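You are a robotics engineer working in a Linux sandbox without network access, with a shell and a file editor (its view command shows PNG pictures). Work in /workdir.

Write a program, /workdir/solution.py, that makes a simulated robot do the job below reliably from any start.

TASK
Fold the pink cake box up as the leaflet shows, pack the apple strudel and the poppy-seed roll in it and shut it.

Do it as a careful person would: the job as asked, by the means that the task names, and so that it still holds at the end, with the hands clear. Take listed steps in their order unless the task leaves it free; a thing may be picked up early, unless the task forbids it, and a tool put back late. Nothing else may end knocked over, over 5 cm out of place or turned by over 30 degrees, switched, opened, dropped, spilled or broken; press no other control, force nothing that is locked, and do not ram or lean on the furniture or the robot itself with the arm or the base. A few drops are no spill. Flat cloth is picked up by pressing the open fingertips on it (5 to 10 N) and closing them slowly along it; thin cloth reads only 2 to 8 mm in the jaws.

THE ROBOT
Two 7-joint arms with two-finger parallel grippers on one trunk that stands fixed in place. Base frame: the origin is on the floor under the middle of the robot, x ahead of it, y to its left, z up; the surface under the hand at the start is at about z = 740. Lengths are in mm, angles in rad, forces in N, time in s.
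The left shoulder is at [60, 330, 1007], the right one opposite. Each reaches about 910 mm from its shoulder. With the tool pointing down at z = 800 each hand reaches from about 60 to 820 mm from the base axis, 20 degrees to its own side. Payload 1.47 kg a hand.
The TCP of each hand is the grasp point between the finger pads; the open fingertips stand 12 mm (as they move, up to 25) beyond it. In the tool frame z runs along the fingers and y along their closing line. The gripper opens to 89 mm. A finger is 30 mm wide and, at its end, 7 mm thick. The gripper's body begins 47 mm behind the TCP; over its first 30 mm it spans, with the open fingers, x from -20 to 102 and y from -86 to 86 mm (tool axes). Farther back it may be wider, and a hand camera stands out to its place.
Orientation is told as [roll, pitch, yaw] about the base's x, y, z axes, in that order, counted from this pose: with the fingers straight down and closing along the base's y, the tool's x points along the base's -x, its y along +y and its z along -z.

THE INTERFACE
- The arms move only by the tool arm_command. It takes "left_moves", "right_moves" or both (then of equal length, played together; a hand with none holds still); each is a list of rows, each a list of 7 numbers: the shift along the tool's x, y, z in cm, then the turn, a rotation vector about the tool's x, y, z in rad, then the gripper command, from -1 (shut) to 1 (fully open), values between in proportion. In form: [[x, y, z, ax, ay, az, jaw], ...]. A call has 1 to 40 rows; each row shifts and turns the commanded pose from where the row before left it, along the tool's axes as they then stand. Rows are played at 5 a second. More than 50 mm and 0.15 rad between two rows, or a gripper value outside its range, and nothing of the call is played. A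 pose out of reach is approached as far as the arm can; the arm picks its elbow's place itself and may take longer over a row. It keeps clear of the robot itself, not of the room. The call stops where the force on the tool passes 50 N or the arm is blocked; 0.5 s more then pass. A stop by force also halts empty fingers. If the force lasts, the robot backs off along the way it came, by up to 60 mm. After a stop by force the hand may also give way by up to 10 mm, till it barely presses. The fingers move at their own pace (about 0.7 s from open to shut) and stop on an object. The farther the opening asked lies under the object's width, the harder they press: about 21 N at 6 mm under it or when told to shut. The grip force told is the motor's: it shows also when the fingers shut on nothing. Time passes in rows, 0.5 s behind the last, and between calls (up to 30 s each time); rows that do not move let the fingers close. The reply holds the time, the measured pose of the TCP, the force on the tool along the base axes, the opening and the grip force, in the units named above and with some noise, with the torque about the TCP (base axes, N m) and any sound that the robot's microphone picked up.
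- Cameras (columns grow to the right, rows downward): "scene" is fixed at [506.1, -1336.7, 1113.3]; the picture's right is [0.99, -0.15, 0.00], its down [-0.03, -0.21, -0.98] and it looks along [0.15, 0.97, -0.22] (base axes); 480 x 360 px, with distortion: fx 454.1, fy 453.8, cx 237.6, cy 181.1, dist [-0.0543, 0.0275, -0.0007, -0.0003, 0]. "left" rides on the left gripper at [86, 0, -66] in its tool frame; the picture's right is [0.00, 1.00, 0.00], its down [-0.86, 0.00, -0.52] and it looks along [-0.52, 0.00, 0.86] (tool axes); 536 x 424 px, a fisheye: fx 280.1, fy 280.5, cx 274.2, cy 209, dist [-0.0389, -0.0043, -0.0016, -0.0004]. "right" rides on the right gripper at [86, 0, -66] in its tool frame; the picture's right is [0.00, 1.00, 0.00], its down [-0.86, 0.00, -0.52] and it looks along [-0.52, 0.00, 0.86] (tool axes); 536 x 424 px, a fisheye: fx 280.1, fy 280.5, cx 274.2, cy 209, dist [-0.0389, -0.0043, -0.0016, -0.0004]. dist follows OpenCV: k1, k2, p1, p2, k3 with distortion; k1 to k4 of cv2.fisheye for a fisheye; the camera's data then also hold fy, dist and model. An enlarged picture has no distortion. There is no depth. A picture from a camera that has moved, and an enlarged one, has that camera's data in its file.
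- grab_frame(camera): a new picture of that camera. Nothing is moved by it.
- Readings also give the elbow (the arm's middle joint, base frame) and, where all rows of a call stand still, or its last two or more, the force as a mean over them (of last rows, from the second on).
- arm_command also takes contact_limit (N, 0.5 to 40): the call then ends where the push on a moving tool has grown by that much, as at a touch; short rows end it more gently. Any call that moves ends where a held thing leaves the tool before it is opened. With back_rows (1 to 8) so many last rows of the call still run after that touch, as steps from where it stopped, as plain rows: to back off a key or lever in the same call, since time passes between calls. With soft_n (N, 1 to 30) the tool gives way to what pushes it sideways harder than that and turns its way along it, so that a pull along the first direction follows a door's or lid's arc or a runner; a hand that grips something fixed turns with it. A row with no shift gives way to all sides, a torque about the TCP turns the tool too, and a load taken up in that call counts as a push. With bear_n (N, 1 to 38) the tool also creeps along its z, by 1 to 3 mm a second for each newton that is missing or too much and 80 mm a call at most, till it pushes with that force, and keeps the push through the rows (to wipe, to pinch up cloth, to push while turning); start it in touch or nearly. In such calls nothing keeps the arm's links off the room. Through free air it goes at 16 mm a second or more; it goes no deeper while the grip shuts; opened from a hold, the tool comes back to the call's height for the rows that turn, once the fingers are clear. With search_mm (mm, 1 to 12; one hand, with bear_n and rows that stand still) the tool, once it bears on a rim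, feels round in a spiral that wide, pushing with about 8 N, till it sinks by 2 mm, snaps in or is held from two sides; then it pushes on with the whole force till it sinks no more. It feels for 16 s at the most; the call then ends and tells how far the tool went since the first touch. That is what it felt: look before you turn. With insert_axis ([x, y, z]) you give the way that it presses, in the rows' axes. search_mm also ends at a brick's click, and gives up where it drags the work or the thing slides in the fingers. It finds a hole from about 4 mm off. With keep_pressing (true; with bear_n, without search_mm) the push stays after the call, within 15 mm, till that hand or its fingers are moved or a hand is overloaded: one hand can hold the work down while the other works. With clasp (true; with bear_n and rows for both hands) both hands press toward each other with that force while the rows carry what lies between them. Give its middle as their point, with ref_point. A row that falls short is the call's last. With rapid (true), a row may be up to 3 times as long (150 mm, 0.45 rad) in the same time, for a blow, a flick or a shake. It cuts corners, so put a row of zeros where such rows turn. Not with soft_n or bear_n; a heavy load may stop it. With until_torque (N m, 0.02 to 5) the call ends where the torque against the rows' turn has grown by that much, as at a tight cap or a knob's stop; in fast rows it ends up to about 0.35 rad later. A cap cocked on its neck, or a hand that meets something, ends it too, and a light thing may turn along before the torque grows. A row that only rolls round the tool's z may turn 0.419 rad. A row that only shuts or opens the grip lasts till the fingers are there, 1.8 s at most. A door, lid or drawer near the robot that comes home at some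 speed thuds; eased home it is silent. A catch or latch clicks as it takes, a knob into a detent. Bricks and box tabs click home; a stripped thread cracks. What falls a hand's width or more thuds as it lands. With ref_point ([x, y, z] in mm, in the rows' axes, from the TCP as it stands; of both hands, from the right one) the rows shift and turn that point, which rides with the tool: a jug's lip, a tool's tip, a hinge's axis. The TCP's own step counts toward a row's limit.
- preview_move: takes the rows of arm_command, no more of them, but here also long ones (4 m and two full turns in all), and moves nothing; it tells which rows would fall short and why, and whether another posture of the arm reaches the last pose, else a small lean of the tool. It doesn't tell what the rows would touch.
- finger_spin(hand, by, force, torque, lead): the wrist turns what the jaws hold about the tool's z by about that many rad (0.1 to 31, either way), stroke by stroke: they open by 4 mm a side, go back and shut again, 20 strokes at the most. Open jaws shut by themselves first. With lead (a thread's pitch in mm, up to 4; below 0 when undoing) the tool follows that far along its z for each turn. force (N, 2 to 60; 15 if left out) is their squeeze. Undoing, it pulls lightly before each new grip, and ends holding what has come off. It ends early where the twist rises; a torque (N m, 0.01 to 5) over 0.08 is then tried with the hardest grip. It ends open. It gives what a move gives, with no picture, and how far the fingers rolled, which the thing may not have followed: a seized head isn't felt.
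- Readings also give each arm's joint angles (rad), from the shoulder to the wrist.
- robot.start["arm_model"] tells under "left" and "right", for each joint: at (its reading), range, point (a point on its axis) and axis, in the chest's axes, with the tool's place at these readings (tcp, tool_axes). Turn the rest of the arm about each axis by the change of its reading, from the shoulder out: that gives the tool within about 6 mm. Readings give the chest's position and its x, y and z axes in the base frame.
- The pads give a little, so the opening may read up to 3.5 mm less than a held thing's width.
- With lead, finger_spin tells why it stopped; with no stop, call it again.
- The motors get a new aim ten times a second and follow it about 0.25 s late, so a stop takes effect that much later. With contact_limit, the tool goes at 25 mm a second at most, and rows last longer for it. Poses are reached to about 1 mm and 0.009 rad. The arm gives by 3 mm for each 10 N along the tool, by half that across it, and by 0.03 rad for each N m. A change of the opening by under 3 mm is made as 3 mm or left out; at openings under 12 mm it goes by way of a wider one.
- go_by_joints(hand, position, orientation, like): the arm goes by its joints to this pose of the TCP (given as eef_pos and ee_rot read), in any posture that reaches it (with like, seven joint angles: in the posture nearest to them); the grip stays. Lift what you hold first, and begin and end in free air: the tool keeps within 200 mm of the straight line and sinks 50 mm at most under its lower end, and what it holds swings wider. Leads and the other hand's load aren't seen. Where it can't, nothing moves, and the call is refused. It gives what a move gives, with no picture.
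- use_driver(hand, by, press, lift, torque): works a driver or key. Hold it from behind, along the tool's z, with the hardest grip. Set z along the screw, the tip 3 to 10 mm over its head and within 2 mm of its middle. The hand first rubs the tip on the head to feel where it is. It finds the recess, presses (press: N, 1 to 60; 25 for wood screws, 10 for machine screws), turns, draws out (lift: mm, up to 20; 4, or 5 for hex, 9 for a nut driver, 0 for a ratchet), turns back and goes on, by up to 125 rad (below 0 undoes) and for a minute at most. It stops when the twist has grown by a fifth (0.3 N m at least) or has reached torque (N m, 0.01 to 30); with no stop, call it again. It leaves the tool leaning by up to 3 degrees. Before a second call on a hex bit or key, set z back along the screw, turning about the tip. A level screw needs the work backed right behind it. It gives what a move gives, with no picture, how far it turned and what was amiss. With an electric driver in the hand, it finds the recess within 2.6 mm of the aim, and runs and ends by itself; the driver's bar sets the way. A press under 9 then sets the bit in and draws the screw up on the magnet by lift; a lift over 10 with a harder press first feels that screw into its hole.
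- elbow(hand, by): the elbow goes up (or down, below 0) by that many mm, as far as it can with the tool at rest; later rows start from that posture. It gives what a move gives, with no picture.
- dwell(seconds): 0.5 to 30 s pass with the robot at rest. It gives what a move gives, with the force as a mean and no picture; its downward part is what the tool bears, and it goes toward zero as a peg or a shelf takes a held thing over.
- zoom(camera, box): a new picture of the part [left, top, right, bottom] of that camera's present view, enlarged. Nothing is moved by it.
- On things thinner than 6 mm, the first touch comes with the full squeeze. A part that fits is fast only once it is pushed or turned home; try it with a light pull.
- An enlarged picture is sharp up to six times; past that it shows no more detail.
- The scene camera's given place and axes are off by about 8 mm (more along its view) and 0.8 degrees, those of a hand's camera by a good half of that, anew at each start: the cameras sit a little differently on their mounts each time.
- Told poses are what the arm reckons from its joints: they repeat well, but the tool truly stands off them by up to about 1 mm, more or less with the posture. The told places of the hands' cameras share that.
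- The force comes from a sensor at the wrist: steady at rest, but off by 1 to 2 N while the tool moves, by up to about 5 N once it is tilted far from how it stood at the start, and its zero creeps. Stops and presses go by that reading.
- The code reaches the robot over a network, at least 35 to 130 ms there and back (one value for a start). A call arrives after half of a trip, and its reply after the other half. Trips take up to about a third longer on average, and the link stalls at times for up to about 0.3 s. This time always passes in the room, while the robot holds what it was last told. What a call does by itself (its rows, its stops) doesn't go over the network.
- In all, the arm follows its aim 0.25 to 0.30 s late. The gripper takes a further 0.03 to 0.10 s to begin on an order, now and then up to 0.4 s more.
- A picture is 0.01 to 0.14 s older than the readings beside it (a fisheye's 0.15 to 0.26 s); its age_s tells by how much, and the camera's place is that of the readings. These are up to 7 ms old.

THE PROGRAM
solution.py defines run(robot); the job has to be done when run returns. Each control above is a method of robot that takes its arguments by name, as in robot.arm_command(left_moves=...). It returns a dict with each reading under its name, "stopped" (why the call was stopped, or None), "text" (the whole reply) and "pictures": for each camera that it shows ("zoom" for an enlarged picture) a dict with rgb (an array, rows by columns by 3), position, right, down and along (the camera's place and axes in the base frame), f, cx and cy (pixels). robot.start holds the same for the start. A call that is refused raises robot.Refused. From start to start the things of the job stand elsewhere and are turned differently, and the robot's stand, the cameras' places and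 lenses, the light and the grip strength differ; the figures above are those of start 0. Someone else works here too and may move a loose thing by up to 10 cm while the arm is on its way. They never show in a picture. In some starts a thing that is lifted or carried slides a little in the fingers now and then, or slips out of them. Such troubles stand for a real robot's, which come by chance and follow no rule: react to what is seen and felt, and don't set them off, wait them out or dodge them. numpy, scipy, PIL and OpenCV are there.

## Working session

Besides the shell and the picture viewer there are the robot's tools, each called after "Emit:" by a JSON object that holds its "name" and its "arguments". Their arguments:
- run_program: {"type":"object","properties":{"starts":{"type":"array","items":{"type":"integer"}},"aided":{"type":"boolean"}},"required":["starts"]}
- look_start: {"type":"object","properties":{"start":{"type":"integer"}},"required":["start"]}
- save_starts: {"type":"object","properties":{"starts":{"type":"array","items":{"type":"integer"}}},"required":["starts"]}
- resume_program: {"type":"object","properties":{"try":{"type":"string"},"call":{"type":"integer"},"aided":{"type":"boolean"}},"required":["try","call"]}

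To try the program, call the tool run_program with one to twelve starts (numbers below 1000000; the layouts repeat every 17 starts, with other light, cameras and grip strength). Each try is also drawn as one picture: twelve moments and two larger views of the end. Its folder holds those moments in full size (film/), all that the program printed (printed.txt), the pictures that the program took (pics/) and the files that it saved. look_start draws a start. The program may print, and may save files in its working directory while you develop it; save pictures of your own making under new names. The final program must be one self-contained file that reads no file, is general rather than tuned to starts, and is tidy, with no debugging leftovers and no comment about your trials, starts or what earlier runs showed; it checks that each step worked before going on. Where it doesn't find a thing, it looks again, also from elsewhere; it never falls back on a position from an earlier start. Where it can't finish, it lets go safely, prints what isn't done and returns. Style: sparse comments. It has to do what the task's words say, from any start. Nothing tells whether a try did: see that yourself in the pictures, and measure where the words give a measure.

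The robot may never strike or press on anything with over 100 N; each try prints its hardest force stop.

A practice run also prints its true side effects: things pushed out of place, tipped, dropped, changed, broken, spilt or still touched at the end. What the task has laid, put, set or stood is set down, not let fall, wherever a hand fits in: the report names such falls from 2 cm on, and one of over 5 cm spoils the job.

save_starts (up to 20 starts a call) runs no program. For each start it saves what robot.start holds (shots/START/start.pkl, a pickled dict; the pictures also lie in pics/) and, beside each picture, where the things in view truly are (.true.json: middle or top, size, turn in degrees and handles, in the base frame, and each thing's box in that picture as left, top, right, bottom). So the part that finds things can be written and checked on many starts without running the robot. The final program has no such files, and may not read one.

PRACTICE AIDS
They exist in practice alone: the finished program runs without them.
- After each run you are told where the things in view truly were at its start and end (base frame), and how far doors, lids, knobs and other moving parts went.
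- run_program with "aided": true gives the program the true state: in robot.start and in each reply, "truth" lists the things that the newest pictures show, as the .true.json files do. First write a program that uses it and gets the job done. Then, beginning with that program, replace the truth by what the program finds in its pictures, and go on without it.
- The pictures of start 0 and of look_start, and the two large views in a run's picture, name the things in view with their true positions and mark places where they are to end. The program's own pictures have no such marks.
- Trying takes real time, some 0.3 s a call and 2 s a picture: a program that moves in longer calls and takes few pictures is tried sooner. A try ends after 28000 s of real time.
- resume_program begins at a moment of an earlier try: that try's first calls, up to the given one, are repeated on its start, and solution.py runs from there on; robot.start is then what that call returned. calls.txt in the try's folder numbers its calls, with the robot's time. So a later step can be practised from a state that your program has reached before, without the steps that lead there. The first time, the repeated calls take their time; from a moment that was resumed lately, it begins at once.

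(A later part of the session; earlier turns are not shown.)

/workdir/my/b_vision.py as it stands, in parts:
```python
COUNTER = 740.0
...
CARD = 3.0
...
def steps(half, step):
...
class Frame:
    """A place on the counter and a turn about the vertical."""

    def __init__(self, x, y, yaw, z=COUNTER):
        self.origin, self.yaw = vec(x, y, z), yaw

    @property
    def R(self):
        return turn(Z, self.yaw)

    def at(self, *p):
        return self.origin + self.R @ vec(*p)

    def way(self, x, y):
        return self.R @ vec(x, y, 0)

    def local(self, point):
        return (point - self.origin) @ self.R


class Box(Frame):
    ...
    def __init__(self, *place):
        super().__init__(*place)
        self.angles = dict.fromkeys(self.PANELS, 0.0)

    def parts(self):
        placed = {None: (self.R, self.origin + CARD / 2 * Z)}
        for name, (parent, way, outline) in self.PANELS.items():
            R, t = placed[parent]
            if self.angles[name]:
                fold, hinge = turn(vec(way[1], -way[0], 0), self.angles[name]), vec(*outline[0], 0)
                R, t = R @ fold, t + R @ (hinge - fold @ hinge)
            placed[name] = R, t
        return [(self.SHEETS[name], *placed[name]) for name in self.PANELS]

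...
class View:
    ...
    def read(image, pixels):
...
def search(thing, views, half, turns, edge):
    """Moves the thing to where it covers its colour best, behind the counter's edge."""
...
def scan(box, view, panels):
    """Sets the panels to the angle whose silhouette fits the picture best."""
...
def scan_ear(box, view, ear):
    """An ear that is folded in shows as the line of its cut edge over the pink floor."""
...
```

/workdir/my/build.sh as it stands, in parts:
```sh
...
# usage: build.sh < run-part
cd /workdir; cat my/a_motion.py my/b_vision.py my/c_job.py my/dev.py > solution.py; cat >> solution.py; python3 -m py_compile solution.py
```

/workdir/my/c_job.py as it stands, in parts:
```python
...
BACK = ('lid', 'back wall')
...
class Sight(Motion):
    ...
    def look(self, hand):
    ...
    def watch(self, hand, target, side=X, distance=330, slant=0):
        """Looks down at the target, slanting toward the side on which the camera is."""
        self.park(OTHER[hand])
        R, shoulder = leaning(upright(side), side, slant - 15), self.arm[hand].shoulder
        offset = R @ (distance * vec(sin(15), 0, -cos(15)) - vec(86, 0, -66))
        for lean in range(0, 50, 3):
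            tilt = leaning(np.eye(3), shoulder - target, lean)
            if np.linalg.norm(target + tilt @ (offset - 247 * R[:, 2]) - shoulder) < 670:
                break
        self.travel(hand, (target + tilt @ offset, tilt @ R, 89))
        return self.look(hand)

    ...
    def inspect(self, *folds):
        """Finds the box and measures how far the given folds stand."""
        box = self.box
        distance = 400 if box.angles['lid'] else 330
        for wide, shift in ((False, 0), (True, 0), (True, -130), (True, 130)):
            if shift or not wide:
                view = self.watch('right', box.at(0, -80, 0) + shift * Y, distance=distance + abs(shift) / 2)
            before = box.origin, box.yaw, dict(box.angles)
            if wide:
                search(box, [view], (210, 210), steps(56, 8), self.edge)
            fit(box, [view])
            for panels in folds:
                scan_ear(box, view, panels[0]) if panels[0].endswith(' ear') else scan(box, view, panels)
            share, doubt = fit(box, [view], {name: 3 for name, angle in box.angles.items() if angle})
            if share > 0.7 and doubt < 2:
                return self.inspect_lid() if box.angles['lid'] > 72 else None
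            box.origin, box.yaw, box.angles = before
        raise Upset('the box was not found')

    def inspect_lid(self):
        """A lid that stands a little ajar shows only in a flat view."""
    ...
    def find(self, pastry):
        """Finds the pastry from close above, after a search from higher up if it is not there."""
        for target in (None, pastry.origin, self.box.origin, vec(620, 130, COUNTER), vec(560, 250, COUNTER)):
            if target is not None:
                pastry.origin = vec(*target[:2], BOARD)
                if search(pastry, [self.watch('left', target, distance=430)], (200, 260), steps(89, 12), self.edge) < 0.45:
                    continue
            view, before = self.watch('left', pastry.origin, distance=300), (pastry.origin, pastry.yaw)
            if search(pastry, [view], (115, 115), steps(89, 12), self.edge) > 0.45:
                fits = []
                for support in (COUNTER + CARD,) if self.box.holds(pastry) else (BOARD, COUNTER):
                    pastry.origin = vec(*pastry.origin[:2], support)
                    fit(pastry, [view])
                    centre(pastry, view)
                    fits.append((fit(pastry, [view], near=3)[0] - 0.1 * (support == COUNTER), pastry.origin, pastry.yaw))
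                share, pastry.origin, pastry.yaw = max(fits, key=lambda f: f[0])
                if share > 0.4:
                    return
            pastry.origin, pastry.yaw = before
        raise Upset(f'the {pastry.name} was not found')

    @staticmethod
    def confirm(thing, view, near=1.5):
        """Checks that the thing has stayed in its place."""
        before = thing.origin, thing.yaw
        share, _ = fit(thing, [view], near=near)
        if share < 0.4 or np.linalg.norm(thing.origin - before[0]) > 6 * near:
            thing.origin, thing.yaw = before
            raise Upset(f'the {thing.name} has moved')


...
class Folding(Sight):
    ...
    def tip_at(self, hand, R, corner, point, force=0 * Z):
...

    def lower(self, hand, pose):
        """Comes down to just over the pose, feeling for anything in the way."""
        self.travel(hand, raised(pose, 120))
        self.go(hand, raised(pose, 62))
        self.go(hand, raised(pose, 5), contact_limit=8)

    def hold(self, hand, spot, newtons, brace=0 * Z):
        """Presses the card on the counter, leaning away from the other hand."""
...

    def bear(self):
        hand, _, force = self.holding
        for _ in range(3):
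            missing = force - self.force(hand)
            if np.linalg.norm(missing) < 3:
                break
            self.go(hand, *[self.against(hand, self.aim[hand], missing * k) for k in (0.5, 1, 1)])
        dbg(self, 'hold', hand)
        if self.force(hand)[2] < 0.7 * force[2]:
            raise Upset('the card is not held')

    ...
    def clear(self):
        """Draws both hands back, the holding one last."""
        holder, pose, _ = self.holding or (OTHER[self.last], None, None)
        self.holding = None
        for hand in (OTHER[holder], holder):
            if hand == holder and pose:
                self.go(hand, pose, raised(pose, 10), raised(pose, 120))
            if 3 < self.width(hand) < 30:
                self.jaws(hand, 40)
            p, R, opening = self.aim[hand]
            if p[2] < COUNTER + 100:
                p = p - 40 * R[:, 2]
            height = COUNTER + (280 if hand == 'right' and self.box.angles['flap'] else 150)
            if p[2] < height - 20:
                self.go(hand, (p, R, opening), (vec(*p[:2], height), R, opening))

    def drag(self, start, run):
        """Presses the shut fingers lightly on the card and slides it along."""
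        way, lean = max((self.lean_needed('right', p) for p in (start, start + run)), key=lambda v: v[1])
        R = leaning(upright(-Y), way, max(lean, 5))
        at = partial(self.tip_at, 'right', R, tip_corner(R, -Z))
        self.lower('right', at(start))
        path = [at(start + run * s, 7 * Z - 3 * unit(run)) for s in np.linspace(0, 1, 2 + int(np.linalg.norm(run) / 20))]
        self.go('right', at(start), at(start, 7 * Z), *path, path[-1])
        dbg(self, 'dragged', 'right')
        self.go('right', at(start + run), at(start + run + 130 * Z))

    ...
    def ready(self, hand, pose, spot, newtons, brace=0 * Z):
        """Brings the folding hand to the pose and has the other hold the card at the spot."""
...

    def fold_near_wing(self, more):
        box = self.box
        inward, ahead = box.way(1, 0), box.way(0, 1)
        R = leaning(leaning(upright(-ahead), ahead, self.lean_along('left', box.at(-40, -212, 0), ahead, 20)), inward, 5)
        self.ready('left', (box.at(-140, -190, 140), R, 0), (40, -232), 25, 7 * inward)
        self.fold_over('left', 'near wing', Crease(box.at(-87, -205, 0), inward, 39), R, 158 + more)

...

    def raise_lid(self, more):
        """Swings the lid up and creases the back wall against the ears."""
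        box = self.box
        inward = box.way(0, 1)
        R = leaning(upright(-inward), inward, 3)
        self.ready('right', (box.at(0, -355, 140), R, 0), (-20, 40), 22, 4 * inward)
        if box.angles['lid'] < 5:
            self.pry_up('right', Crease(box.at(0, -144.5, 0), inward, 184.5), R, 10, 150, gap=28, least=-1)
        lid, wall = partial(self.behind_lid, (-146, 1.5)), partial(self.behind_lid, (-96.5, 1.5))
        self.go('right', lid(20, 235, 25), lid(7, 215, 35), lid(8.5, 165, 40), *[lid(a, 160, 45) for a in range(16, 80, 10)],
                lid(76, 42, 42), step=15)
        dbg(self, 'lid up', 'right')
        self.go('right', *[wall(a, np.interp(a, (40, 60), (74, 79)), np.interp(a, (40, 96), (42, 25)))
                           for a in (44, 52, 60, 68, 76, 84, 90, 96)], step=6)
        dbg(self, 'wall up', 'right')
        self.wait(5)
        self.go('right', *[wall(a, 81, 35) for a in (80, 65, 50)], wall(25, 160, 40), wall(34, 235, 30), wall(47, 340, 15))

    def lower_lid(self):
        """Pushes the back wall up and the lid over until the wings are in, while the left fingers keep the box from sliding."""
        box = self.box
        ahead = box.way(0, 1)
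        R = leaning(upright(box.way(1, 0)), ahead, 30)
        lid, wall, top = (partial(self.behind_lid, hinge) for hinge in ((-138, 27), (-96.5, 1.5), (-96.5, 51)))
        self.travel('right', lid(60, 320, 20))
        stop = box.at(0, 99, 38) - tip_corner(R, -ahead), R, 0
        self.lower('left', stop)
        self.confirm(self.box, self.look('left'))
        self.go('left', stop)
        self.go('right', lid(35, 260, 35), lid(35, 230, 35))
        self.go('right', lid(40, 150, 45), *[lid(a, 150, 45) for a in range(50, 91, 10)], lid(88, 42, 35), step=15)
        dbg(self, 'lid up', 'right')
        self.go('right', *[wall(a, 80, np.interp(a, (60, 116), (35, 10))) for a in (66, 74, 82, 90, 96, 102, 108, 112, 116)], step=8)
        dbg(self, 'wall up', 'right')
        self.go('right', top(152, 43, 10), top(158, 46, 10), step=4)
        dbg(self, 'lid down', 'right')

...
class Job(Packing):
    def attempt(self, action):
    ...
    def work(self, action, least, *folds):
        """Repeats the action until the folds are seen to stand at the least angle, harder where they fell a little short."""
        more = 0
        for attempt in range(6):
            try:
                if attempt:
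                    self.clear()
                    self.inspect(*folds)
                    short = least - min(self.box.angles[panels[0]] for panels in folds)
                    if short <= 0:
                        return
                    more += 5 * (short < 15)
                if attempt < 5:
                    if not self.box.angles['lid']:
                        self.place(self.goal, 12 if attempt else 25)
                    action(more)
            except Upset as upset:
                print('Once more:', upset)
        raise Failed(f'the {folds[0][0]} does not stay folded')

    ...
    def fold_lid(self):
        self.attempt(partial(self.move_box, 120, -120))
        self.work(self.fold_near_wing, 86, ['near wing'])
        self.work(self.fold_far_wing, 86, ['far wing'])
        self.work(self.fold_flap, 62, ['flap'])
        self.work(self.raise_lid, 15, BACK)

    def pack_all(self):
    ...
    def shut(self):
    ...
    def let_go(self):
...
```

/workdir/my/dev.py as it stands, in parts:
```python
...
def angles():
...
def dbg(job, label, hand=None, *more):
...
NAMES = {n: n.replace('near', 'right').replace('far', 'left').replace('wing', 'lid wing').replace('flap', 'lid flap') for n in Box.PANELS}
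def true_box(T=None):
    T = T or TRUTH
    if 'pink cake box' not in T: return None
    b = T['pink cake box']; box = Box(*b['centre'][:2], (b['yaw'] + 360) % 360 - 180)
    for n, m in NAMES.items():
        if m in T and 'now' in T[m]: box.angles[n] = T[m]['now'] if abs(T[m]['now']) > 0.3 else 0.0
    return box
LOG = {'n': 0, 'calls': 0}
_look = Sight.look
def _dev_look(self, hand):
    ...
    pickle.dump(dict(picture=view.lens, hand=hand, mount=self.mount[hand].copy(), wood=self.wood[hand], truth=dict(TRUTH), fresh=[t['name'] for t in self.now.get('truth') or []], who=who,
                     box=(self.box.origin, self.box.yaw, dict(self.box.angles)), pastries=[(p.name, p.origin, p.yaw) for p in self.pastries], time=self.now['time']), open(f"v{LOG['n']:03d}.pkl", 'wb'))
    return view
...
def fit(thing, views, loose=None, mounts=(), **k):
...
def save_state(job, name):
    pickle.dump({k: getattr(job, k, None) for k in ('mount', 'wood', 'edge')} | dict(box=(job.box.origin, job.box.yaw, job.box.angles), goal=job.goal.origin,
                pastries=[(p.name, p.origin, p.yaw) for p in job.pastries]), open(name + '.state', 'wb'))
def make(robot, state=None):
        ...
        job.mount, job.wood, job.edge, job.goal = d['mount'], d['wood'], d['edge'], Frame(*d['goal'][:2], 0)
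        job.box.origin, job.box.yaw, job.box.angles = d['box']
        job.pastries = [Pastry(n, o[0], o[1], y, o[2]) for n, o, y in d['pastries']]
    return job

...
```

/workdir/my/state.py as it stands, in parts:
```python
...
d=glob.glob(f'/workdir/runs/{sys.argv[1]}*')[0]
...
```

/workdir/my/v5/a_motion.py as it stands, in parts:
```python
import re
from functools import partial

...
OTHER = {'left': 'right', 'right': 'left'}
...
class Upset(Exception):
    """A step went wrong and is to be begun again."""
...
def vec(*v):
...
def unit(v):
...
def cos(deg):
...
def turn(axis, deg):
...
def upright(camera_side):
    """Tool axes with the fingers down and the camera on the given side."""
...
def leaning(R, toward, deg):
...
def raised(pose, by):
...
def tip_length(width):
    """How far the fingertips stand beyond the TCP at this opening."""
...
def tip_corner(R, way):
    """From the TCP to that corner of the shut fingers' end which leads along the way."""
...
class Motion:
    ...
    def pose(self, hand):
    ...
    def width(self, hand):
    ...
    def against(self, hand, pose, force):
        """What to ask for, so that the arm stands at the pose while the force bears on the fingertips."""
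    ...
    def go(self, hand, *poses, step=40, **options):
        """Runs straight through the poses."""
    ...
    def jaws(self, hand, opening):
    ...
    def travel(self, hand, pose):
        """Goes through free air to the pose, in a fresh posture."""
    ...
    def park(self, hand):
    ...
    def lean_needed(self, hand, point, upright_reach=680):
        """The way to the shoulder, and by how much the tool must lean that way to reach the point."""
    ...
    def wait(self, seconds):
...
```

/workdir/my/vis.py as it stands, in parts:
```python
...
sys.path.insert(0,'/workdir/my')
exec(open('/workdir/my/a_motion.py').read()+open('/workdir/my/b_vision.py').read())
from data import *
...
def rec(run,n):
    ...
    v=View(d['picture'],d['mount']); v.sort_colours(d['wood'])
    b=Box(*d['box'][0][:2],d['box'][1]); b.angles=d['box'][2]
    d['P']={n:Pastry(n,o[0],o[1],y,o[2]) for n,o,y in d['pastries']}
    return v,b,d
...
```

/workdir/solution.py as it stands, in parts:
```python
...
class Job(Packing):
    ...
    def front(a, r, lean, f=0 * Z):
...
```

```bash
cd /workdir/my; python3 - <<'EOF'
s=open('b_vision.py').read()
s=s.replace('''        self.angles = dict.fromkeys(self.PANELS, 0.0)

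    def parts(self):
        placed = {None: (self.R, self.origin + CARD / 2 * Z)}
''','''        self.angles = dict.fromkeys(self.PANELS, 0.0)
        self.on_back = False

    def tray(self, tilt):
        """The axes and the middle of the floor when the box is rocked back by so much."""
        R = self.R @ turn(X, tilt)
        return R, self.at(0, -96.5, CARD / 2) + 96.5 * R[:, 1]

    def parts(self):
        placed = {None: self.tray(self.on_back * self.angles['back wall'])}
''')
open('b_vision.py','w').write(s)

s=open('c_job.py').read()
old=s[s.index("    def raise_lid(self, more):"):s.index("    def lower_lid(self):")]
s=s.replace(old,'')
s=s.replace('''    def fold_near_wing(self, more):
''','''    def fold_back_wall(self, more):
        """Swings the tray up about the back wall's crease, by the friction of the fingers on its front."""
        box = self.box
        ahead = box.way(0, 1)
        R = leaning(upright(box.way(1, 0)), ahead, 28)

        def swing(tilt, push, gap=0):
            axes, middle = box.tray(tilt)
            centre = middle + axes @ vec(0, 98 + gap, 36)
            corner = tip_length(0) * R[:, 2] - 7 * abs(R[:, 1] @ axes[:, 1]) * axes[:, 1]
            force = push * unit(centre - box.at(0, -96.5, 0)) - min(push / 10, tilt / 30) * axes[:, 2]
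            return self.tip_at('left', R, corner, centre, force)

        rest = box.angles['back wall']
        self.ready('left', raised(swing(rest, 0, 9), 100), (0, -215), 25, -5 * ahead)
        box.on_back = True
        self.go('left', swing(rest, 0, 9), swing(rest, 0, 3), *[swing(rest, 12)] * 3)
        dbg(self, 'catch', 'left')
        self.go('left', *[swing(tilt, 12) for tilt in np.linspace(rest, 90, 16)])
        self.wait(5 + more)
        dbg(self, 'swung', 'left')
        self.go('left', *[swing(*p) for p in ((82, 12), (74, 10), (66, 8), (58, 6), (50, 3), (46, 0, 3), (46, 0, 25))])
        dbg(self, 'back', 'left')

    def rock(self, onto_back):
        """Takes the near side wall and rocks the box onto its back or onto its floor."""
        box = self.box
        if box.on_back == onto_back:
            return

        def grip(tilt, opening, off=0):
            axes, middle = box.tray(tilt)
            R = axes @ leaning(upright(-Y), Y, 38)
            return middle + axes @ vec(-91.5, 10, 24) - (tip_length(0) + off) * R[:, 2], R, opening

        tilts = np.linspace(box.angles['back wall'], 0.5, 8)[::-1 if onto_back else 1]
        self.park('right')
        self.approach('left', grip(tilts[0], 45, 90))
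        self.confirm(box, self.look('left'))
        self.go('left', grip(tilts[0], 45), contact_limit=5)
        self.jaws('left', 0)
        dbg(self, 'pinched', 'left')
        box.on_back = onto_back
        self.go('left', *[grip(tilt, 0) for tilt in tilts])
        dbg(self, 'rocked', 'left')
        self.jaws('left', 45)
        self.go('left', grip(tilts[-1], 45, 70))

    def fold_near_wing(self, more):
''')
s=s.replace('''    def lower(self, hand, pose):
        """Comes down to just over the pose, feeling for anything in the way."""
        self.travel(hand, raised(pose, 120))
''','''    def headroom(self):
        return COUNTER + (280 if self.box.angles['back wall'] or self.box.on_back else 150)

    def approach(self, hand, pose):
        """Comes to the pose from above whatever part of the box stands up."""
        above = self.headroom() - 20 - pose[0][2]
        self.travel(hand, raised(pose, max(above, 0)))
        if above > 0:
            self.go(hand, pose)

    def lower(self, hand, pose):
        """Comes down to just over the pose, feeling for anything in the way."""
        self.approach(hand, raised(pose, 120))
''')
s=s.replace('''            height = COUNTER + (280 if hand == 'right' and self.box.angles['flap'] else 150)
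            if p[2] < height - 20:
                self.go(hand, (p, R, opening), (vec(*p[:2], height), R, opening))
''','''            if p[2] < self.headroom() - 20:
                self.go(hand, (p, R, opening), (vec(*p[:2], self.headroom()), R, opening))
''')
s=s.replace('''        self.park(OTHER[hand])
        self.travel(hand, pose)
        self.hold(''','''        self.park(OTHER[hand])
        self.approach(hand, pose)
        self.hold(''')
s=s.replace("        distance = 400 if box.angles['lid'] else 330","        distance = 400 if box.angles['back wall'] or box.on_back else 330")
s=s.replace("        share, _ = fit(thing, [view], near=near)\n","        share, _ = fit(thing, [view], {'back wall': 3} if getattr(thing, 'on_back', False) else None, near=near)\n")
s=s.replace("                    if not self.box.angles['lid']:\n                        self.place","                    if not self.box.angles['back wall']:\n                        self.place")
s=s.replace('''        self.work(self.fold_near_wing, 86, ['near wing'])
        self.work(self.fold_far_wing, 86, ['far wing'])
        self.work(self.fold_flap, 62, ['flap'])
        self.work(self.raise_lid, 15, BACK)
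''','''        self.work(self.fold_back_wall, 33, ['back wall'])
        self.work(self.fold_near_wing, 86, ['near wing'])
        self.work(self.fold_far_wing, 86, ['far wing'])
        self.work(self.fold_flap, 62, ['flap'])
        self.attempt(partial(self.rock, False))
        self.clear()
        self.inspect()
''')
open('c_job.py','w').write(s)
s=open('dev.py').read()
s=s.replace("box=(job.box.origin, job.box.yaw, job.box.angles), goal","on_back=job.box.on_back, locked=job.locked, box=(job.box.origin, job.box.yaw, job.box.angles), goal")
s=s.replace("        job.box.origin, job.box.yaw, job.box.angles = d['box']\n","        job.box.origin, job.box.yaw, job.box.angles = d['box']; job.box.on_back = d.get('on_back', False); job.locked = d.get('locked', False)\n")
s=s.replace("""    for n, m in NAMES.items():
        if m in T and 'now' in T[m]: box.angles[n] = T[m]['now'] if abs(T[m]['now']) > 0.3 else 0.0
    return box""","""    for n, m in NAMES.items():
        if m in T and 'now' in T[m]: box.angles[n] = T[m]['now'] if abs(T[m]['now']) > 0.3 else 0.0
    if b.get('tilt'): box.origin = box.at(0, 96.5 * (1 - cos(b['tilt'])), 0)
    return box""")
s=s.replace("box=(self.box.origin, self.box.yaw, dict(self.box.angles)), pastries","on_back=self.box.on_back, box=(self.box.origin, self.box.yaw, dict(self.box.angles)), pastries")
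open('dev.py','w').write(s)
s=open('vis.py').read()
s=s.replace("b.angles=d['box'][2]\n","b.angles=d['box'][2]; b.on_back=d.get('on_back',False)\n")
open('vis.py','w').write(s)
EOF
cd ..; (python3 my/state.py 077_start9 374.2; cat <<'EOF'
def run(robot):
    job = make(robot, STATE); self = job
    job.locked = True
    job.fold_lid()
EOF
) | my/build.sh
```

```text
/workdir/runs/077_start9/t00374.2.state ['201 374.3 s grab_frame\n']
```

Emit:
{"name": "resume_program", "arguments": {"try": "077_start9", "call": 201, "aided": true}}

```text
start 9: the program crashed; ended at 510 s after 65 calls; force stops 0; side effects: cake box lid is still touched; picture: runs/084_start9/film.png
truly, at the start (base frame, mm): pink cake box middle [621.0, -102.0, 741.0], turned -160.0 degrees; apple strudel middle [715.0, 288.0, 769.0], turned -125.0 degrees; pink cake box inside top [621.0, -104.0, 743.0], turned -160.0 degrees; poppy-seed roll middle [667.0, 219.0, 769.0], turned -125.0 degrees; pink cake box right back ear middle [554.0, -255.0, 741.0], turned to 0.0 degrees (shut 90.0, open 0.0); pink cake box back wall middle [663.0, -215.0, 741.0], turned to -0.0 degrees (shut 90.0, open 0.0); pink cake box right side middle [512.0, -142.0, 741.0], turned to 0.0 degrees (shut 90.0, open 0.0); pink cake box right lid wing middle [605.0, -363.0, 741.0], turned to 0.0 degrees (shut 90.0, open 0.0); pink cake box lid middle [703.0, -324.0, 741.0], turned to 0.0 degrees (shut 90.0, open 0.0); pink cake box left back ear middle [771.0, -175.0, 741.0], turned to 0.0 degrees (shut 90.0, open 0.0); pink cake box left side middle [729.0, -62.0, 741.0], turned to 0.0 degrees (shut 90.0, open 0.0); pink cake box left lid wing middle [803.0, -290.0, 741.0], turned to 0.0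 degrees (shut 90.0, open 0.0); pink cake box right front ear middle [470.0, -27.0, 741.0], turned to -0.0 degrees (shut 90.0, open 0.0); pink cake box front wall middle [579.0, 11.0, 741.0], turned to -0.0 degrees (shut 90.0, open 0.0); pink cake box lid flap middle [741.0, -428.0, 741.0], turned to 0.0 degrees (shut 90.0, open 0.0); pink cake box wall top middle [570.0, 37.0, 741.0], turned to -0.0 degrees (shut 90.0, open 0.0)
truly, at the end (base frame, mm): pink cake box middle [559.0, -138.0, 796.0], turned -177.0 degrees; apple strudel middle [715.0, 288.0, 769.0], turned -125.0 degrees; pink cake box inside top [559.0, -140.0, 796.0], turned -177.0 degrees; poppy-seed roll middle [667.0, 219.0, 769.0], turned -125.0 degrees; pink cake box lid middle [569.0, -357.0, 741.0], turned to 0.0 degrees (shut 90.0, open 0.0); pink cake box left lid wing middle [675.0, -355.0, 742.0], turned to 0.4 degrees (shut 90.0, open 0.0); pink cake box back wall middle [564.0, -242.0, 741.0], turned to 34.0 degrees (shut 90.0, open 0.0); pink cake box left back ear middle [628.0, -226.0, 762.0], turned to 86.9 degrees (shut 90.0, open 0.0); pink cake box right lid wing middle [482.0, -364.0, 760.0], turned to 89.5 degrees (shut 90.0, open 0.0); pink cake box lid flap middle [575.0, -468.0, 742.0], turned to 0.2 degrees (shut 90.0, open 0.0); pink cake box right back ear middle [499.0, -233.0, 762.0], turned to 85.1 degrees (shut 90.0, open 0.0); pink cake box left side middle [651.0, -147.0, 816.0], turned to 90.4 degrees (shut 90.0, open 0.0); pink cake box right side middle [468.0, -155.0, 816.0], turned to 89.8 degrees (shut 90.0, open 0.0); pink cake box front wall middle [556.0, -71.0, 870.0], turned to 89.4 degrees (shut 90.0, open 0.0); cake box leaflet middle [1000.0, -206.0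, 873.0], turned -101.0 degrees
truly, parts that move: pink cake box right back ear turns from 90 (shut) to 0 (open) degrees: 0 at the start, 0 to 90 on the way, 85.1 at the end; pink cake box back wall turns from 90 (shut) to 0 (open) degrees: -0 at the start, -0.1 to 90.5 on the way, 34 at the end; pink cake box right side turns from 90 (shut) to 0 (open) degrees: 0 at the start, 0 to 90.5 on the way, 89.8 at the end; pink cake box right lid wing turns from 90 (shut) to 0 (open) degrees: 0 at the start, -0.1 to 153.6 on the way, 89.5 at the end; pink cake box lid turns from 90 (shut) to 0 (open) degrees: 0 at the start, -1 to 0.1 on the way, 0 at the end; pink cake box left back ear turns from 90 (shut) to 0 (open) degrees: 0 at the start, 0 to 90 on the way, 86.9 at the end; pink cake box left side turns from 90 (shut) to 0 (open) degrees: 0 at the start, 0 to 90.5 on the way, 90.4 at the end; pink cake box left lid wing turns from 90 (shut) to 0 (open) degrees: 0 at the start, 0 to 0.4 on the way, 0.4 at the end
Once more: the left hand fell short of a pose
Once more: the left hand fell short of a pose
Once more: the left hand fell short of a pose
Once more: the left hand fell short of a pose
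Once more: the left hand fell short of a pose
Traceback (most recent call last):
  File "solution.py", line 1413, in run
    job.fold_lid()
    ~~~~~~~~~~~~^^
  File "solution.py", line 1283, in fold_lid
    self.work(self.fold_near_wing, 86, ['near wing'])
    ~~~~~~~~~^^^^^^^^^^^^^^^^^^^^^^^^^^^^^^^^^^^^^^^^
  File "solution.py", line 1252, in work
    raise Failed(f'the {folds[0][0]} does not stay folded')
<run_path>.Failed: the near wing does not stay folded
```

```bash
cd /workdir; cat $(ls -d runs/* | tail -1)/log.txt | cut -c1-190
```

```text
390 hold p=[  -1.  -209.4   30.2] e=[ 6.  -6.9 15.1] F=[-2.7 -5.5 23.7] w=0.0 Rbear=84 Rside=90 Lbear=87 walltop=94 Lside=90 innerwall=85 fwall=89 |558 -122 3
    v1 pink  share=0.79 doubt=0.7 err=[-2.2 -1.2 -0.3]
393 catch p=[ -1.7 114.6  58.5] e=[2.6 7.5 0.6] F=[-0.7  9.9  3.7] w=0.0 fwall=91 |558 -122 3
403 swung p=[  -1.9 -119.4  217.2] e=[0.6 0.1 5. ] F=[ 0.1 -0.   4.8] w=0.0 Rbear=90 bwall=90 Lbear=90 |563 -219 3 z=838.0 tilt=91
406 back p=[  0.2  42.5 207.5] e=[ 0.2 -0.4  0.2] F=[-0.7 -0.2 -0.1] w=0.0 Rbear=85 bwall=33 Lbear=87 fwall=89 |559 -137 3 z=795.0 tilt=33
    v2 pink  share=0.99 doubt=1.3 err=[-0.6 -0.9 -0.3] inner wall=90/85 near front ear=90/0 far front ear=90/0
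435 hold p=[  -0.3 -208.7   30.5] e=[ 6.7 -6.3 15.4] F=[-2.1 -5.4 23.5] w=0.0  |559 -137 3 z=794.0 tilt=33
    v3 pink  share=0.81 doubt=1.1 err=[-1.6 -1.1 -0.4] inner wall=90/85 near front ear=90/0 far front ear=90/0
439 catch p=[ -2.6  59.8 159. ] e=[1.9 4.6 4.1] F=[-1.9  5.3  4.9] w=0.0  |559 -137 3 z=794.0 tilt=33
453 swung p=[  -2.1 -118.7  217.4] e=[0.1 0.8 6.4] F=[-0.8 -0.6  5.3] w=0.0 Rbear=90 bwall=90 Lbear=90 |563 -217 3 z=838.0 tilt=90
456 back p=[  0.1  42.4 207.4] e=[ 0.1 -0.5  0.1] F=[-0.5 -0.3 -0.5] w=0.0 Rbear=85 bwall=34 Lbear=87 |559 -138 3 z=796.0 tilt=35
    v4 pink  share=0.98 doubt=1.2 err=[-0.8 -1.6 -0.3] inner wall=90/86 near front ear=90/0 far front ear=90/0
485 hold p=[  39.6 -225.5   30.3] e=[10.2 -1.5 18. ] F=[ 5.2 -0.  23. ] w=0.0  |559 -138 3 z=796.0 tilt=34
    v5 pink  share=1.01 doubt=1.2 err=[-1.2 -0.7 -0.5] inner wall=90/86 near front ear=90/0 far front ear=90/0
489 catch p=[-128.5 -200.8   26.8] e=[-16.1  -4.9  -0.2] F=[-15.2  -0.2   2.8] w=0.0 -0.2  |559 -138 3 z=796.0 tilt=34
492 pried p=[-111.5 -200.6   58.6] e=[-13.2  -5.1   4.8] F=[-13.7   1.9   8. ] w=0.0 4.0 Rlidwing=53 |559 -138 3 z=796.0 tilt=34
503 over p=[ -58.5 -201.5   44.5] e=[-1.3 -2.2  4.9] F=[-1.5 -2.4  3.4] w=0.0 Rlidwing=154 |559 -138 3 z=796.0 tilt=34
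  ! left hand out of reach, approached as far as the arm can: row 4 (row 4: the arm would meet the other arm; short by 25.0 mm and 0.0 rad) [[0.79, 0.74, 0.23, 1.25, 0.46, 0.66, -0.87]]
Once more: the left hand fell short of a pose
  ! left hand out of reach, approached as far as the arm can: row 2 (row 2: the arm would meet the other arm; short by 27.0 mm and 0.0 rad) [[0.78, 0.74, 0.23, 1.24, 0.46, 0.67, -0.87]]
Once more: the left hand fell short of a pose
  ! left hand out of reach, approached as far as the arm can: row 2 (row 2: the arm would meet the other arm; short by 28.0 mm and 0.0 rad) [[0.78, 0.74, 0.23, 1.24, 0.46, 0.67, -0.87]]
Once more: the left hand fell short of a pose
  ! left hand out of reach, approached as far as the arm can: row 2 (row 2: the arm would meet the other arm; short by 28.0 mm and 0.0 rad) [[0.78, 0.74, 0.23, 1.24, 0.46, 0.67, -0.87]]
Once more: the left hand fell short of a pose
  ! left hand out of reach, approached as far as the arm can: row 2 (row 2: the arm would meet the other arm; short by 28.0 mm and 0.0 rad) [[0.78, 0.74, 0.23, 1.24, 0.46, 0.67, -0.87]]
Once more: the left hand fell short of a pose
```

```bash
cd /workdir/my; python3 - <<'EOF'
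s=open('c_job.py').read()
old=s[s.index("    def headroom(self):"):s.index("    def bear(self):")]
new='''    def aloof(self, pose):
        """The pose, drawn back along the fingers till it is above whatever part of the box stands up."""
        p, R, opening = pose
        height = COUNTER + (260 if self.box.raised else 0)
        return p + R[:, 2] * max(height - p[2], 0) / R[2, 2], R, opening

    def lower(self, hand, pose):
        """Comes down to just over the pose, feeling for anything in the way."""
        self.travel(hand, self.aloof(raised(pose, 120)))
        self.go(hand, raised(pose, 120), raised(pose, 62))
        self.go(hand, raised(pose, 5), contact_limit=8)

    def hold(self, hand, spot, newtons, brace=0 * Z):
        """Presses the card on the counter, leaning away from the other hand. Pressing a raised lid rocks the box onto its back."""
        box = self.box
        point, force = box.at(*spot, CARD), newtons * Z + brace
        if hand == 'left':
            way, lean = self.lean_needed(hand, point, 650)
            R = leaning(upright(-way), way, max(lean, 25))
        else:
            R = leaning(upright(box.way(0, -1)), box.way(0, -1), 20)
        pose = point - tip_corner(R, -Z), R, 0
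        if box.raised:
            hinge, way_in = box.at(0, -96.5, 0), []
            for angle in np.linspace(box.angles['back wall'] + 10, 2, 6):
                rock = turn(box.way(-1, 0), angle)
                tool = R if hand == 'left' else rock @ R
                way_in.append((hinge + rock @ (point - hinge) - tool @ R.T @ tip_corner(R, -Z), tool, 0))
            self.travel(hand, self.aloof(way_in[0]))
            self.go(hand, way_in[0])
            self.go(hand, *way_in, contact_limit=8)
            box.on_back = True
        else:
            way_in = [raised(pose, 120), raised(pose, 10)]
            self.lower(hand, pose)
        self.go(hand, pose, *[self.against(hand, pose, force * k) for k in (0.3, 0.6, 1, 1)])
        self.holding = hand, [pose, *way_in[::-1]], force
        self.bear()

'''
s=s.replace(old,new)
old=s[s.index("        holder, pose, _ = self.holding or"):s.index("    def drag(self")]
new='''        holder, way_out, _ = self.holding or (OTHER[self.last], None, None)
        self.holding = None
        for hand in (OTHER[holder], holder):
            if hand == holder and way_out:
                self.go(hand, *way_out)
            if 3 < self.width(hand) < 30:
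                self.jaws(hand, 40)
            p, R, opening = self.aim[hand]
            if p[2] < COUNTER + 100:
                p = p - 40 * R[:, 2]
            above = self.aloof((vec(*p[:2], max(p[2], COUNTER + 150)), R, opening))
            if above[0][2] > self.aim[hand][0][2] + 20:
                self.go(hand, (p, R, opening), above)

'''
s=s.replace(old,new)
s=s.replace('''        self.approach(hand, pose)
        self.hold(OTHER[hand], spot, newtons, brace)
''','''        self.travel(hand, self.aloof(pose))
        self.hold(OTHER[hand], spot, newtons, brace)
        if self.box.raised:
            self.go(hand, pose)
''')
s=s.replace("400 if box.angles['back wall'] or box.on_back else 330","400 if box.raised else 330")
s=s.replace("if not self.box.angles['back wall']:","if not self.box.raised:")
old=s[s.index("            before = box.origin, box.yaw, dict(box.angles)\n            if wide:"):s.index("        raise Upset('the box was not found')")]
new='''            fits = []
            for on_back in (False, True) if box.raised and not box.angles['lid'] else (False,):
                guess = copy.deepcopy(box)
                guess.on_back = on_back
                if wide:
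                    search(guess, [view], (210, 210), steps(56, 8), self.edge)
                fit(guess, [view])
                for panels in folds:
                    scan_ear(guess, view, panels[0]) if panels[0].endswith(' ear') else scan(guess, view, panels)
                fits.append((*fit(guess, [view], {name: 3 for name, angle in guess.angles.items() if angle}), guess))
            share, doubt, guess = max(fits, key=lambda f: f[0])
            if share > 0.7 and doubt < 2:
                vars(box).update(vars(guess), on_back=guess.on_back and guess.angles['back wall'] > 0)
                return self.inspect_lid() if box.angles['lid'] > 72 else None
'''
s=s.replace(old,new)
old=s[s.index("    def rock(self, onto_back):"):s.index("    def fold_near_wing")]
new='''    def set_upright(self):
        """Takes the near side wall and rocks the box from its back onto its floor."""
        box = self.box

        def grip(tilt, opening, off=0):
            axes, middle = box.tray(tilt)
            R = axes @ leaning(upright(-Y), Y, 36)
            return middle + axes @ vec(-91.5, 10, 24) - (tip_length(0) + off) * R[:, 2], R, opening

        tilts = np.linspace(box.angles['back wall'], 0.5, 8)
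        self.park('right')
        self.travel('left', self.aloof(grip(tilts[0], 45)))
        self.confirm(box, self.look('left'))
        self.go('left', grip(tilts[0], 45, 60))
        self.go('left', grip(tilts[0], 45), contact_limit=5)
        self.jaws('left', 0)
        dbg(self, 'pinched', 'left')
        self.go('left', *[grip(tilt, 0) for tilt in tilts])
        dbg(self, 'rocked', 'left')
        self.jaws('left', 45)
        self.go('left', grip(tilts[-1], 45, 70))

'''
s=s.replace(old,new)
s=s.replace('''        self.work(self.fold_back_wall, 33, ['back wall'])''','''        self.work(self.fold_back_wall, 24, ['back wall'])''')
s=s.replace('''        self.attempt(partial(self.rock, False))
        self.clear()
        self.inspect()
''','''        self.attempt(self.stand)

    def stand(self):
        for _ in range(3):
            if not self.box.on_back:
                return
            try:
                self.set_upright()
            finally:
                self.clear()
                self.inspect()
        raise Upset('the box stays on its back')
''')
old=s[s.index("        lid, wall, top = (partial("):s.index("        dbg(self, 'wall up', 'right')\n        self.go('right', top(152")]
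new='''        wall, top = (partial(self.behind_lid, hinge) for hinge in ((-96.5, 1.5), (-96.5, 51)))
        self.travel('right', wall(55, 370, 20))
        stop = box.at(0, 99, 38) - tip_corner(R, -ahead), R, 0
        self.lower('left', stop)
        self.confirm(self.box, self.look('left'))
        self.go('left', stop)
        self.go('right', wall(27, 320, 35), wall(18, 260, 40))
        self.go('right', wall(20, 195, 42), *[wall(a, 195, 45) for a in range(30, 81, 10)], wall(78, 80, 35), step=15)
        dbg(self, 'lid up', 'right')
        self.go('right', *[wall(a, 80, np.interp(a, (78, 116), (35, 10))) for a in (82, 90, 96, 102, 108, 112, 116)], step=8)
'''
s=s.replace(old,new)
open('c_job.py','w').write(s)
s=open('b_vision.py').read()
s=s.replace('''    def tray(self, tilt):''','''    @property
    def raised(self):
        return self.on_back or self.angles['back wall'] > 0

    def tray(self, tilt):''')
open('b_vision.py','w').write(s)
s=open('a_motion.py').read()
s=s.replace("import re\n","import copy\nimport re\n",1)
open('a_motion.py','w').write(s)
EOF
cd ..; (python3 my/state.py 077_start9 374.2; cat <<'EOF'
def run(robot):
    job = make(robot, STATE); self = job
    job.locked = True
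    job.fold_lid(); job.pack_all(); job.shut(); job.let_go()
EOF
) | my/build.sh
```

```text
/workdir/runs/077_start9/t00374.2.state ['201 374.3 s grab_frame\n']
```

Emit:
{"name": "resume_program", "arguments": {"try": "077_start9", "call": 201, "aided": true}}

```text
start 9: the program crashed; ended at 472 s after 46 calls; force stops 0; side effects: none; picture: runs/085_start9/film.png
truly, at the start (base frame, mm): pink cake box middle [621.0, -102.0, 741.0], turned -160.0 degrees; apple strudel middle [715.0, 288.0, 769.0], turned -125.0 degrees; pink cake box inside top [621.0, -104.0, 743.0], turned -160.0 degrees; poppy-seed roll middle [667.0, 219.0, 769.0], turned -125.0 degrees; pink cake box right back ear middle [554.0, -255.0, 741.0], turned to 0.0 degrees (shut 90.0, open 0.0); pink cake box back wall middle [663.0, -215.0, 741.0], turned to -0.0 degrees (shut 90.0, open 0.0); pink cake box right side middle [512.0, -142.0, 741.0], turned to 0.0 degrees (shut 90.0, open 0.0); pink cake box right lid wing middle [605.0, -363.0, 741.0], turned to 0.0 degrees (shut 90.0, open 0.0); pink cake box lid middle [703.0, -324.0, 741.0], turned to 0.0 degrees (shut 90.0, open 0.0); pink cake box left back ear middle [771.0, -175.0, 741.0], turned to 0.0 degrees (shut 90.0, open 0.0); pink cake box left side middle [729.0, -62.0, 741.0], turned to 0.0 degrees (shut 90.0, open 0.0); pink cake box left lid wing middle [803.0, -290.0, 741.0], turned to 0.0 degrees (shut 90.0, open 0.0); pink cake box right front ear middle [470.0, -27.0, 741.0], turned to -0.0 degrees (shut 90.0, open 0.0); pink cake box front wall middle [579.0, 11.0, 741.0], turned to -0.0 degrees (shut 90.0, open 0.0); pink cake box lid flap middle [741.0, -428.0, 741.0], turned to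 0.0 degrees (shut 90.0, open 0.0); pink cake box wall top middle [570.0, 37.0, 741.0], turned to -0.0 degrees (shut 90.0, open 0.0)
truly, at the end (base frame, mm): pink cake box middle [555.0, -136.0, 793.0], turned -177.0 degrees; apple strudel middle [715.0, 288.0, 769.0], turned -125.0 degrees; pink cake box inside top [555.0, -138.0, 793.0], turned -177.0 degrees; poppy-seed roll middle [667.0, 219.0, 769.0], turned -125.0 degrees; pink cake box left back ear middle [624.0, -225.0, 763.0], turned to 86.9 degrees (shut 90.0, open 0.0); pink cake box back wall middle [560.0, -241.0, 742.0], turned to 32.9 degrees (shut 90.0, open 0.0); pink cake box lid middle [566.0, -357.0, 742.0], turned to -1.0 degrees (shut 90.0, open 0.0); pink cake box left lid wing middle [672.0, -355.0, 742.0], turned to 0.4 degrees (shut 90.0, open 0.0); pink cake box left side middle [647.0, -144.0, 813.0], turned to 90.4 degrees (shut 90.0, open 0.0); pink cake box right back ear middle [495.0, -232.0, 762.0], turned to 85.1 degrees (shut 90.0, open 0.0); pink cake box right lid wing middle [479.0, -364.0, 761.0], turned to 91.4 degrees (shut 90.0, open 0.0); pink cake box right side middle [464.0, -153.0, 813.0], turned to 89.9 degrees (shut 90.0, open 0.0); pink cake box lid flap middle [571.0, -468.0, 742.0], turned to 0.2 degrees (shut 90.0, open 0.0); pink cake box front wall middle [552.0, -67.0, 865.0], turned to 89.4 degrees (shut 90.0, open 0.0); cake box leaflet middle [1000.0, -206.0, 873.0], turned -101.0 degrees
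truly, parts that move: pink cake box right back ear turns from 90 (shut) to 0 (open) degrees: 0 at the start, 0 to 90 on the way, 85.1 at the end; pink cake box back wall turns from 90 (shut) to 0 (open) degrees: -0 at the start, -0.1 to 90.5 on the way, 32.9 at the end; pink cake box right side turns from 90 (shut) to 0 (open) degrees: 0 at the start, 0 to 90.5 on the way, 89.9 at the end; pink cake box right lid wing turns from 90 (shut) to 0 (open) degrees: 0 at the start, -0.1 to 156.8 on the way, 91.4 at the end; pink cake box lid turns from 90 (shut) to 0 (open) degrees: 0 at the start, -1 to 0.1 on the way, -1 at the end; pink cake box left back ear turns from 90 (shut) to 0 (open) degrees: 0 at the start, 0 to 90 on the way, 86.9 at the end; pink cake box left side turns from 90 (shut) to 0 (open) degrees: 0 at the start, 0 to 90.5 on the way, 90.4 at the end; pink cake box left lid wing turns from 90 (shut) to 0 (open) degrees: 0 at the start, 0 to 0.4 on the way, 0.4 at the end
Once more: the right hand fell short of a pose
Once more: the right hand fell short of a pose
Once more: the right hand fell short of a pose
Once more: the right hand fell short of a pose
Once more: the right hand fell short of a pose
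Traceback (most recent call last):
  File "solution.py", line 1440, in run
    job.fold_lid(); job.pack_all(); job.shut(); job.let_go()
    ~~~~~~~~~~~~^^
  File "solution.py", line 1301, in fold_lid
    self.work(self.fold_near_wing, 86, ['near wing'])
    ~~~~~~~~~^^^^^^^^^^^^^^^^^^^^^^^^^^^^^^^^^^^^^^^^
  File "solution.py", line 1270, in work
    raise Failed(f'the {folds[0][0]} does not stay folded')
<run_path>.Failed: the near wing does not stay folded
```

```bash
cd /workdir; cat $(ls -d runs/* | tail -1)/log.txt | sed 's/inner wall=90\/8. //; s/near front ear=90\/0 far front ear=90\/0//' | cut -c1-170
```

```text
390 hold p=[  -0.4 -209.6   30.1] e=[ 6.6 -7.1 15. ] F=[-2.3 -5.5 23.3] w=0.0 Rbear=84 Rside=90 Lbear=87 walltop=94 Lside=90 innerwall=85 fwall=89 |558 -122 3
    v1 pink  share=0.73 doubt=0.7 err=[-2.4 -1.2 -0.4]
393 catch p=[ -0.5 114.6  58.4] e=[3.8 7.5 0.6] F=[ 0.1 10.   3.2] w=0.0 fwall=91 |558 -122 3
402 swung p=[  -0.6 -119.3  217.3] e=[1.8 0.2 5.1] F=[0.4 0.4 5.1] w=0.0 Rbear=90 bwall=90 Lbear=90 |563 -219 3 z=838.0 tilt=91
404 back p=[  0.1  42.9 207.1] e=[ 0.1  0.  -0.2] F=[-0.6 -0.2 -0.1] w=0.0 Rbear=85 bwall=34 Lbear=87 fwall=89 |559 -138 3 z=795.0 tilt=34
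    v2 pink  share=0.60 doubt=1.9 err=[ 0.  -0.3 -0.4] back wall=0/34 near front ear=90/0 far front ear=89/0
    v2 pink  share=0.98 doubt=1.3 err=[-0.6 -0.7 -0.3] 
437 hold p=[  39.6 -227.    30.3] e=[12.2 -2.4 20.1] F=[ 7.7 -0.6 23.3] w=0.0  |559 -137 3 z=794.0 tilt=33
    v3 pink  share=1.00 doubt=1.2 err=[-1.1 -0.9 -0.6] 
443 catch p=[-128.8 -200.2   26.1] e=[-16.6  -4.4  -1.2] F=[-17.2   0.6   3.3] w=0.0 -2.2  |559 -137 3 z=794.0 tilt=33
444 catch p=[-128.9 -200.2   26.1] e=[-14.7  -4.2  -1.6] F=[-15.   -1.7   1.2] w=0.0 0.0  |559 -137 3 z=794.0 tilt=33
447 pried p=[-108.3 -199.9   60.5] e=[-8.6 -4.4  6.3] F=[-11.3  -0.9   7.7] w=0.0 5.0 Rlidwing=61 |559 -137 3 z=794.0 tilt=33
458 over p=[ -56.8 -201.2   42.8] e=[-0.5 -1.8  3.1] F=[-2.6 -2.3  2.8] w=0.0 Rlidwing=157 |559 -137 3 z=794.0 tilt=33
  ! right hand out of reach, approached as far as the arm can: row 2 (row 2: the arm would meet the other arm; short by 30.0 mm and 0.0 rad) [[-0.76, 1.13, 1.48, 1.73, -1
Once more: the right hand fell short of a pose
  ! right hand out of reach, approached as far as the arm can: row 2 (row 2: the arm would meet the other arm; short by 37.0 mm and 0.0 rad) [[-0.76, 1.13, 1.48, 1.73, -1
Once more: the right hand fell short of a pose
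  ! right hand out of reach, approached as far as the arm can: row 2 (row 2: the arm would meet the other arm; short by 37.0 mm and 0.0 rad) [[-0.76, 1.13, 1.48, 1.73, -1
Once more: the right hand fell short of a pose
  ! right hand out of reach, approached as far as the arm can: row 2 (row 2: the arm would meet the other arm; short by 37.0 mm and 0.0 rad) [[-0.76, 1.13, 1.48, 1.73, -1
Once more: the right hand fell short of a pose
  ! right hand out of reach, approached as far as the arm can: row 2 (row 2: the arm would meet the other arm; short by 37.0 mm and 0.0 rad) [[-0.76, 1.13, 1.48, 1.73, -1
Once more: the right hand fell short of a pose
```

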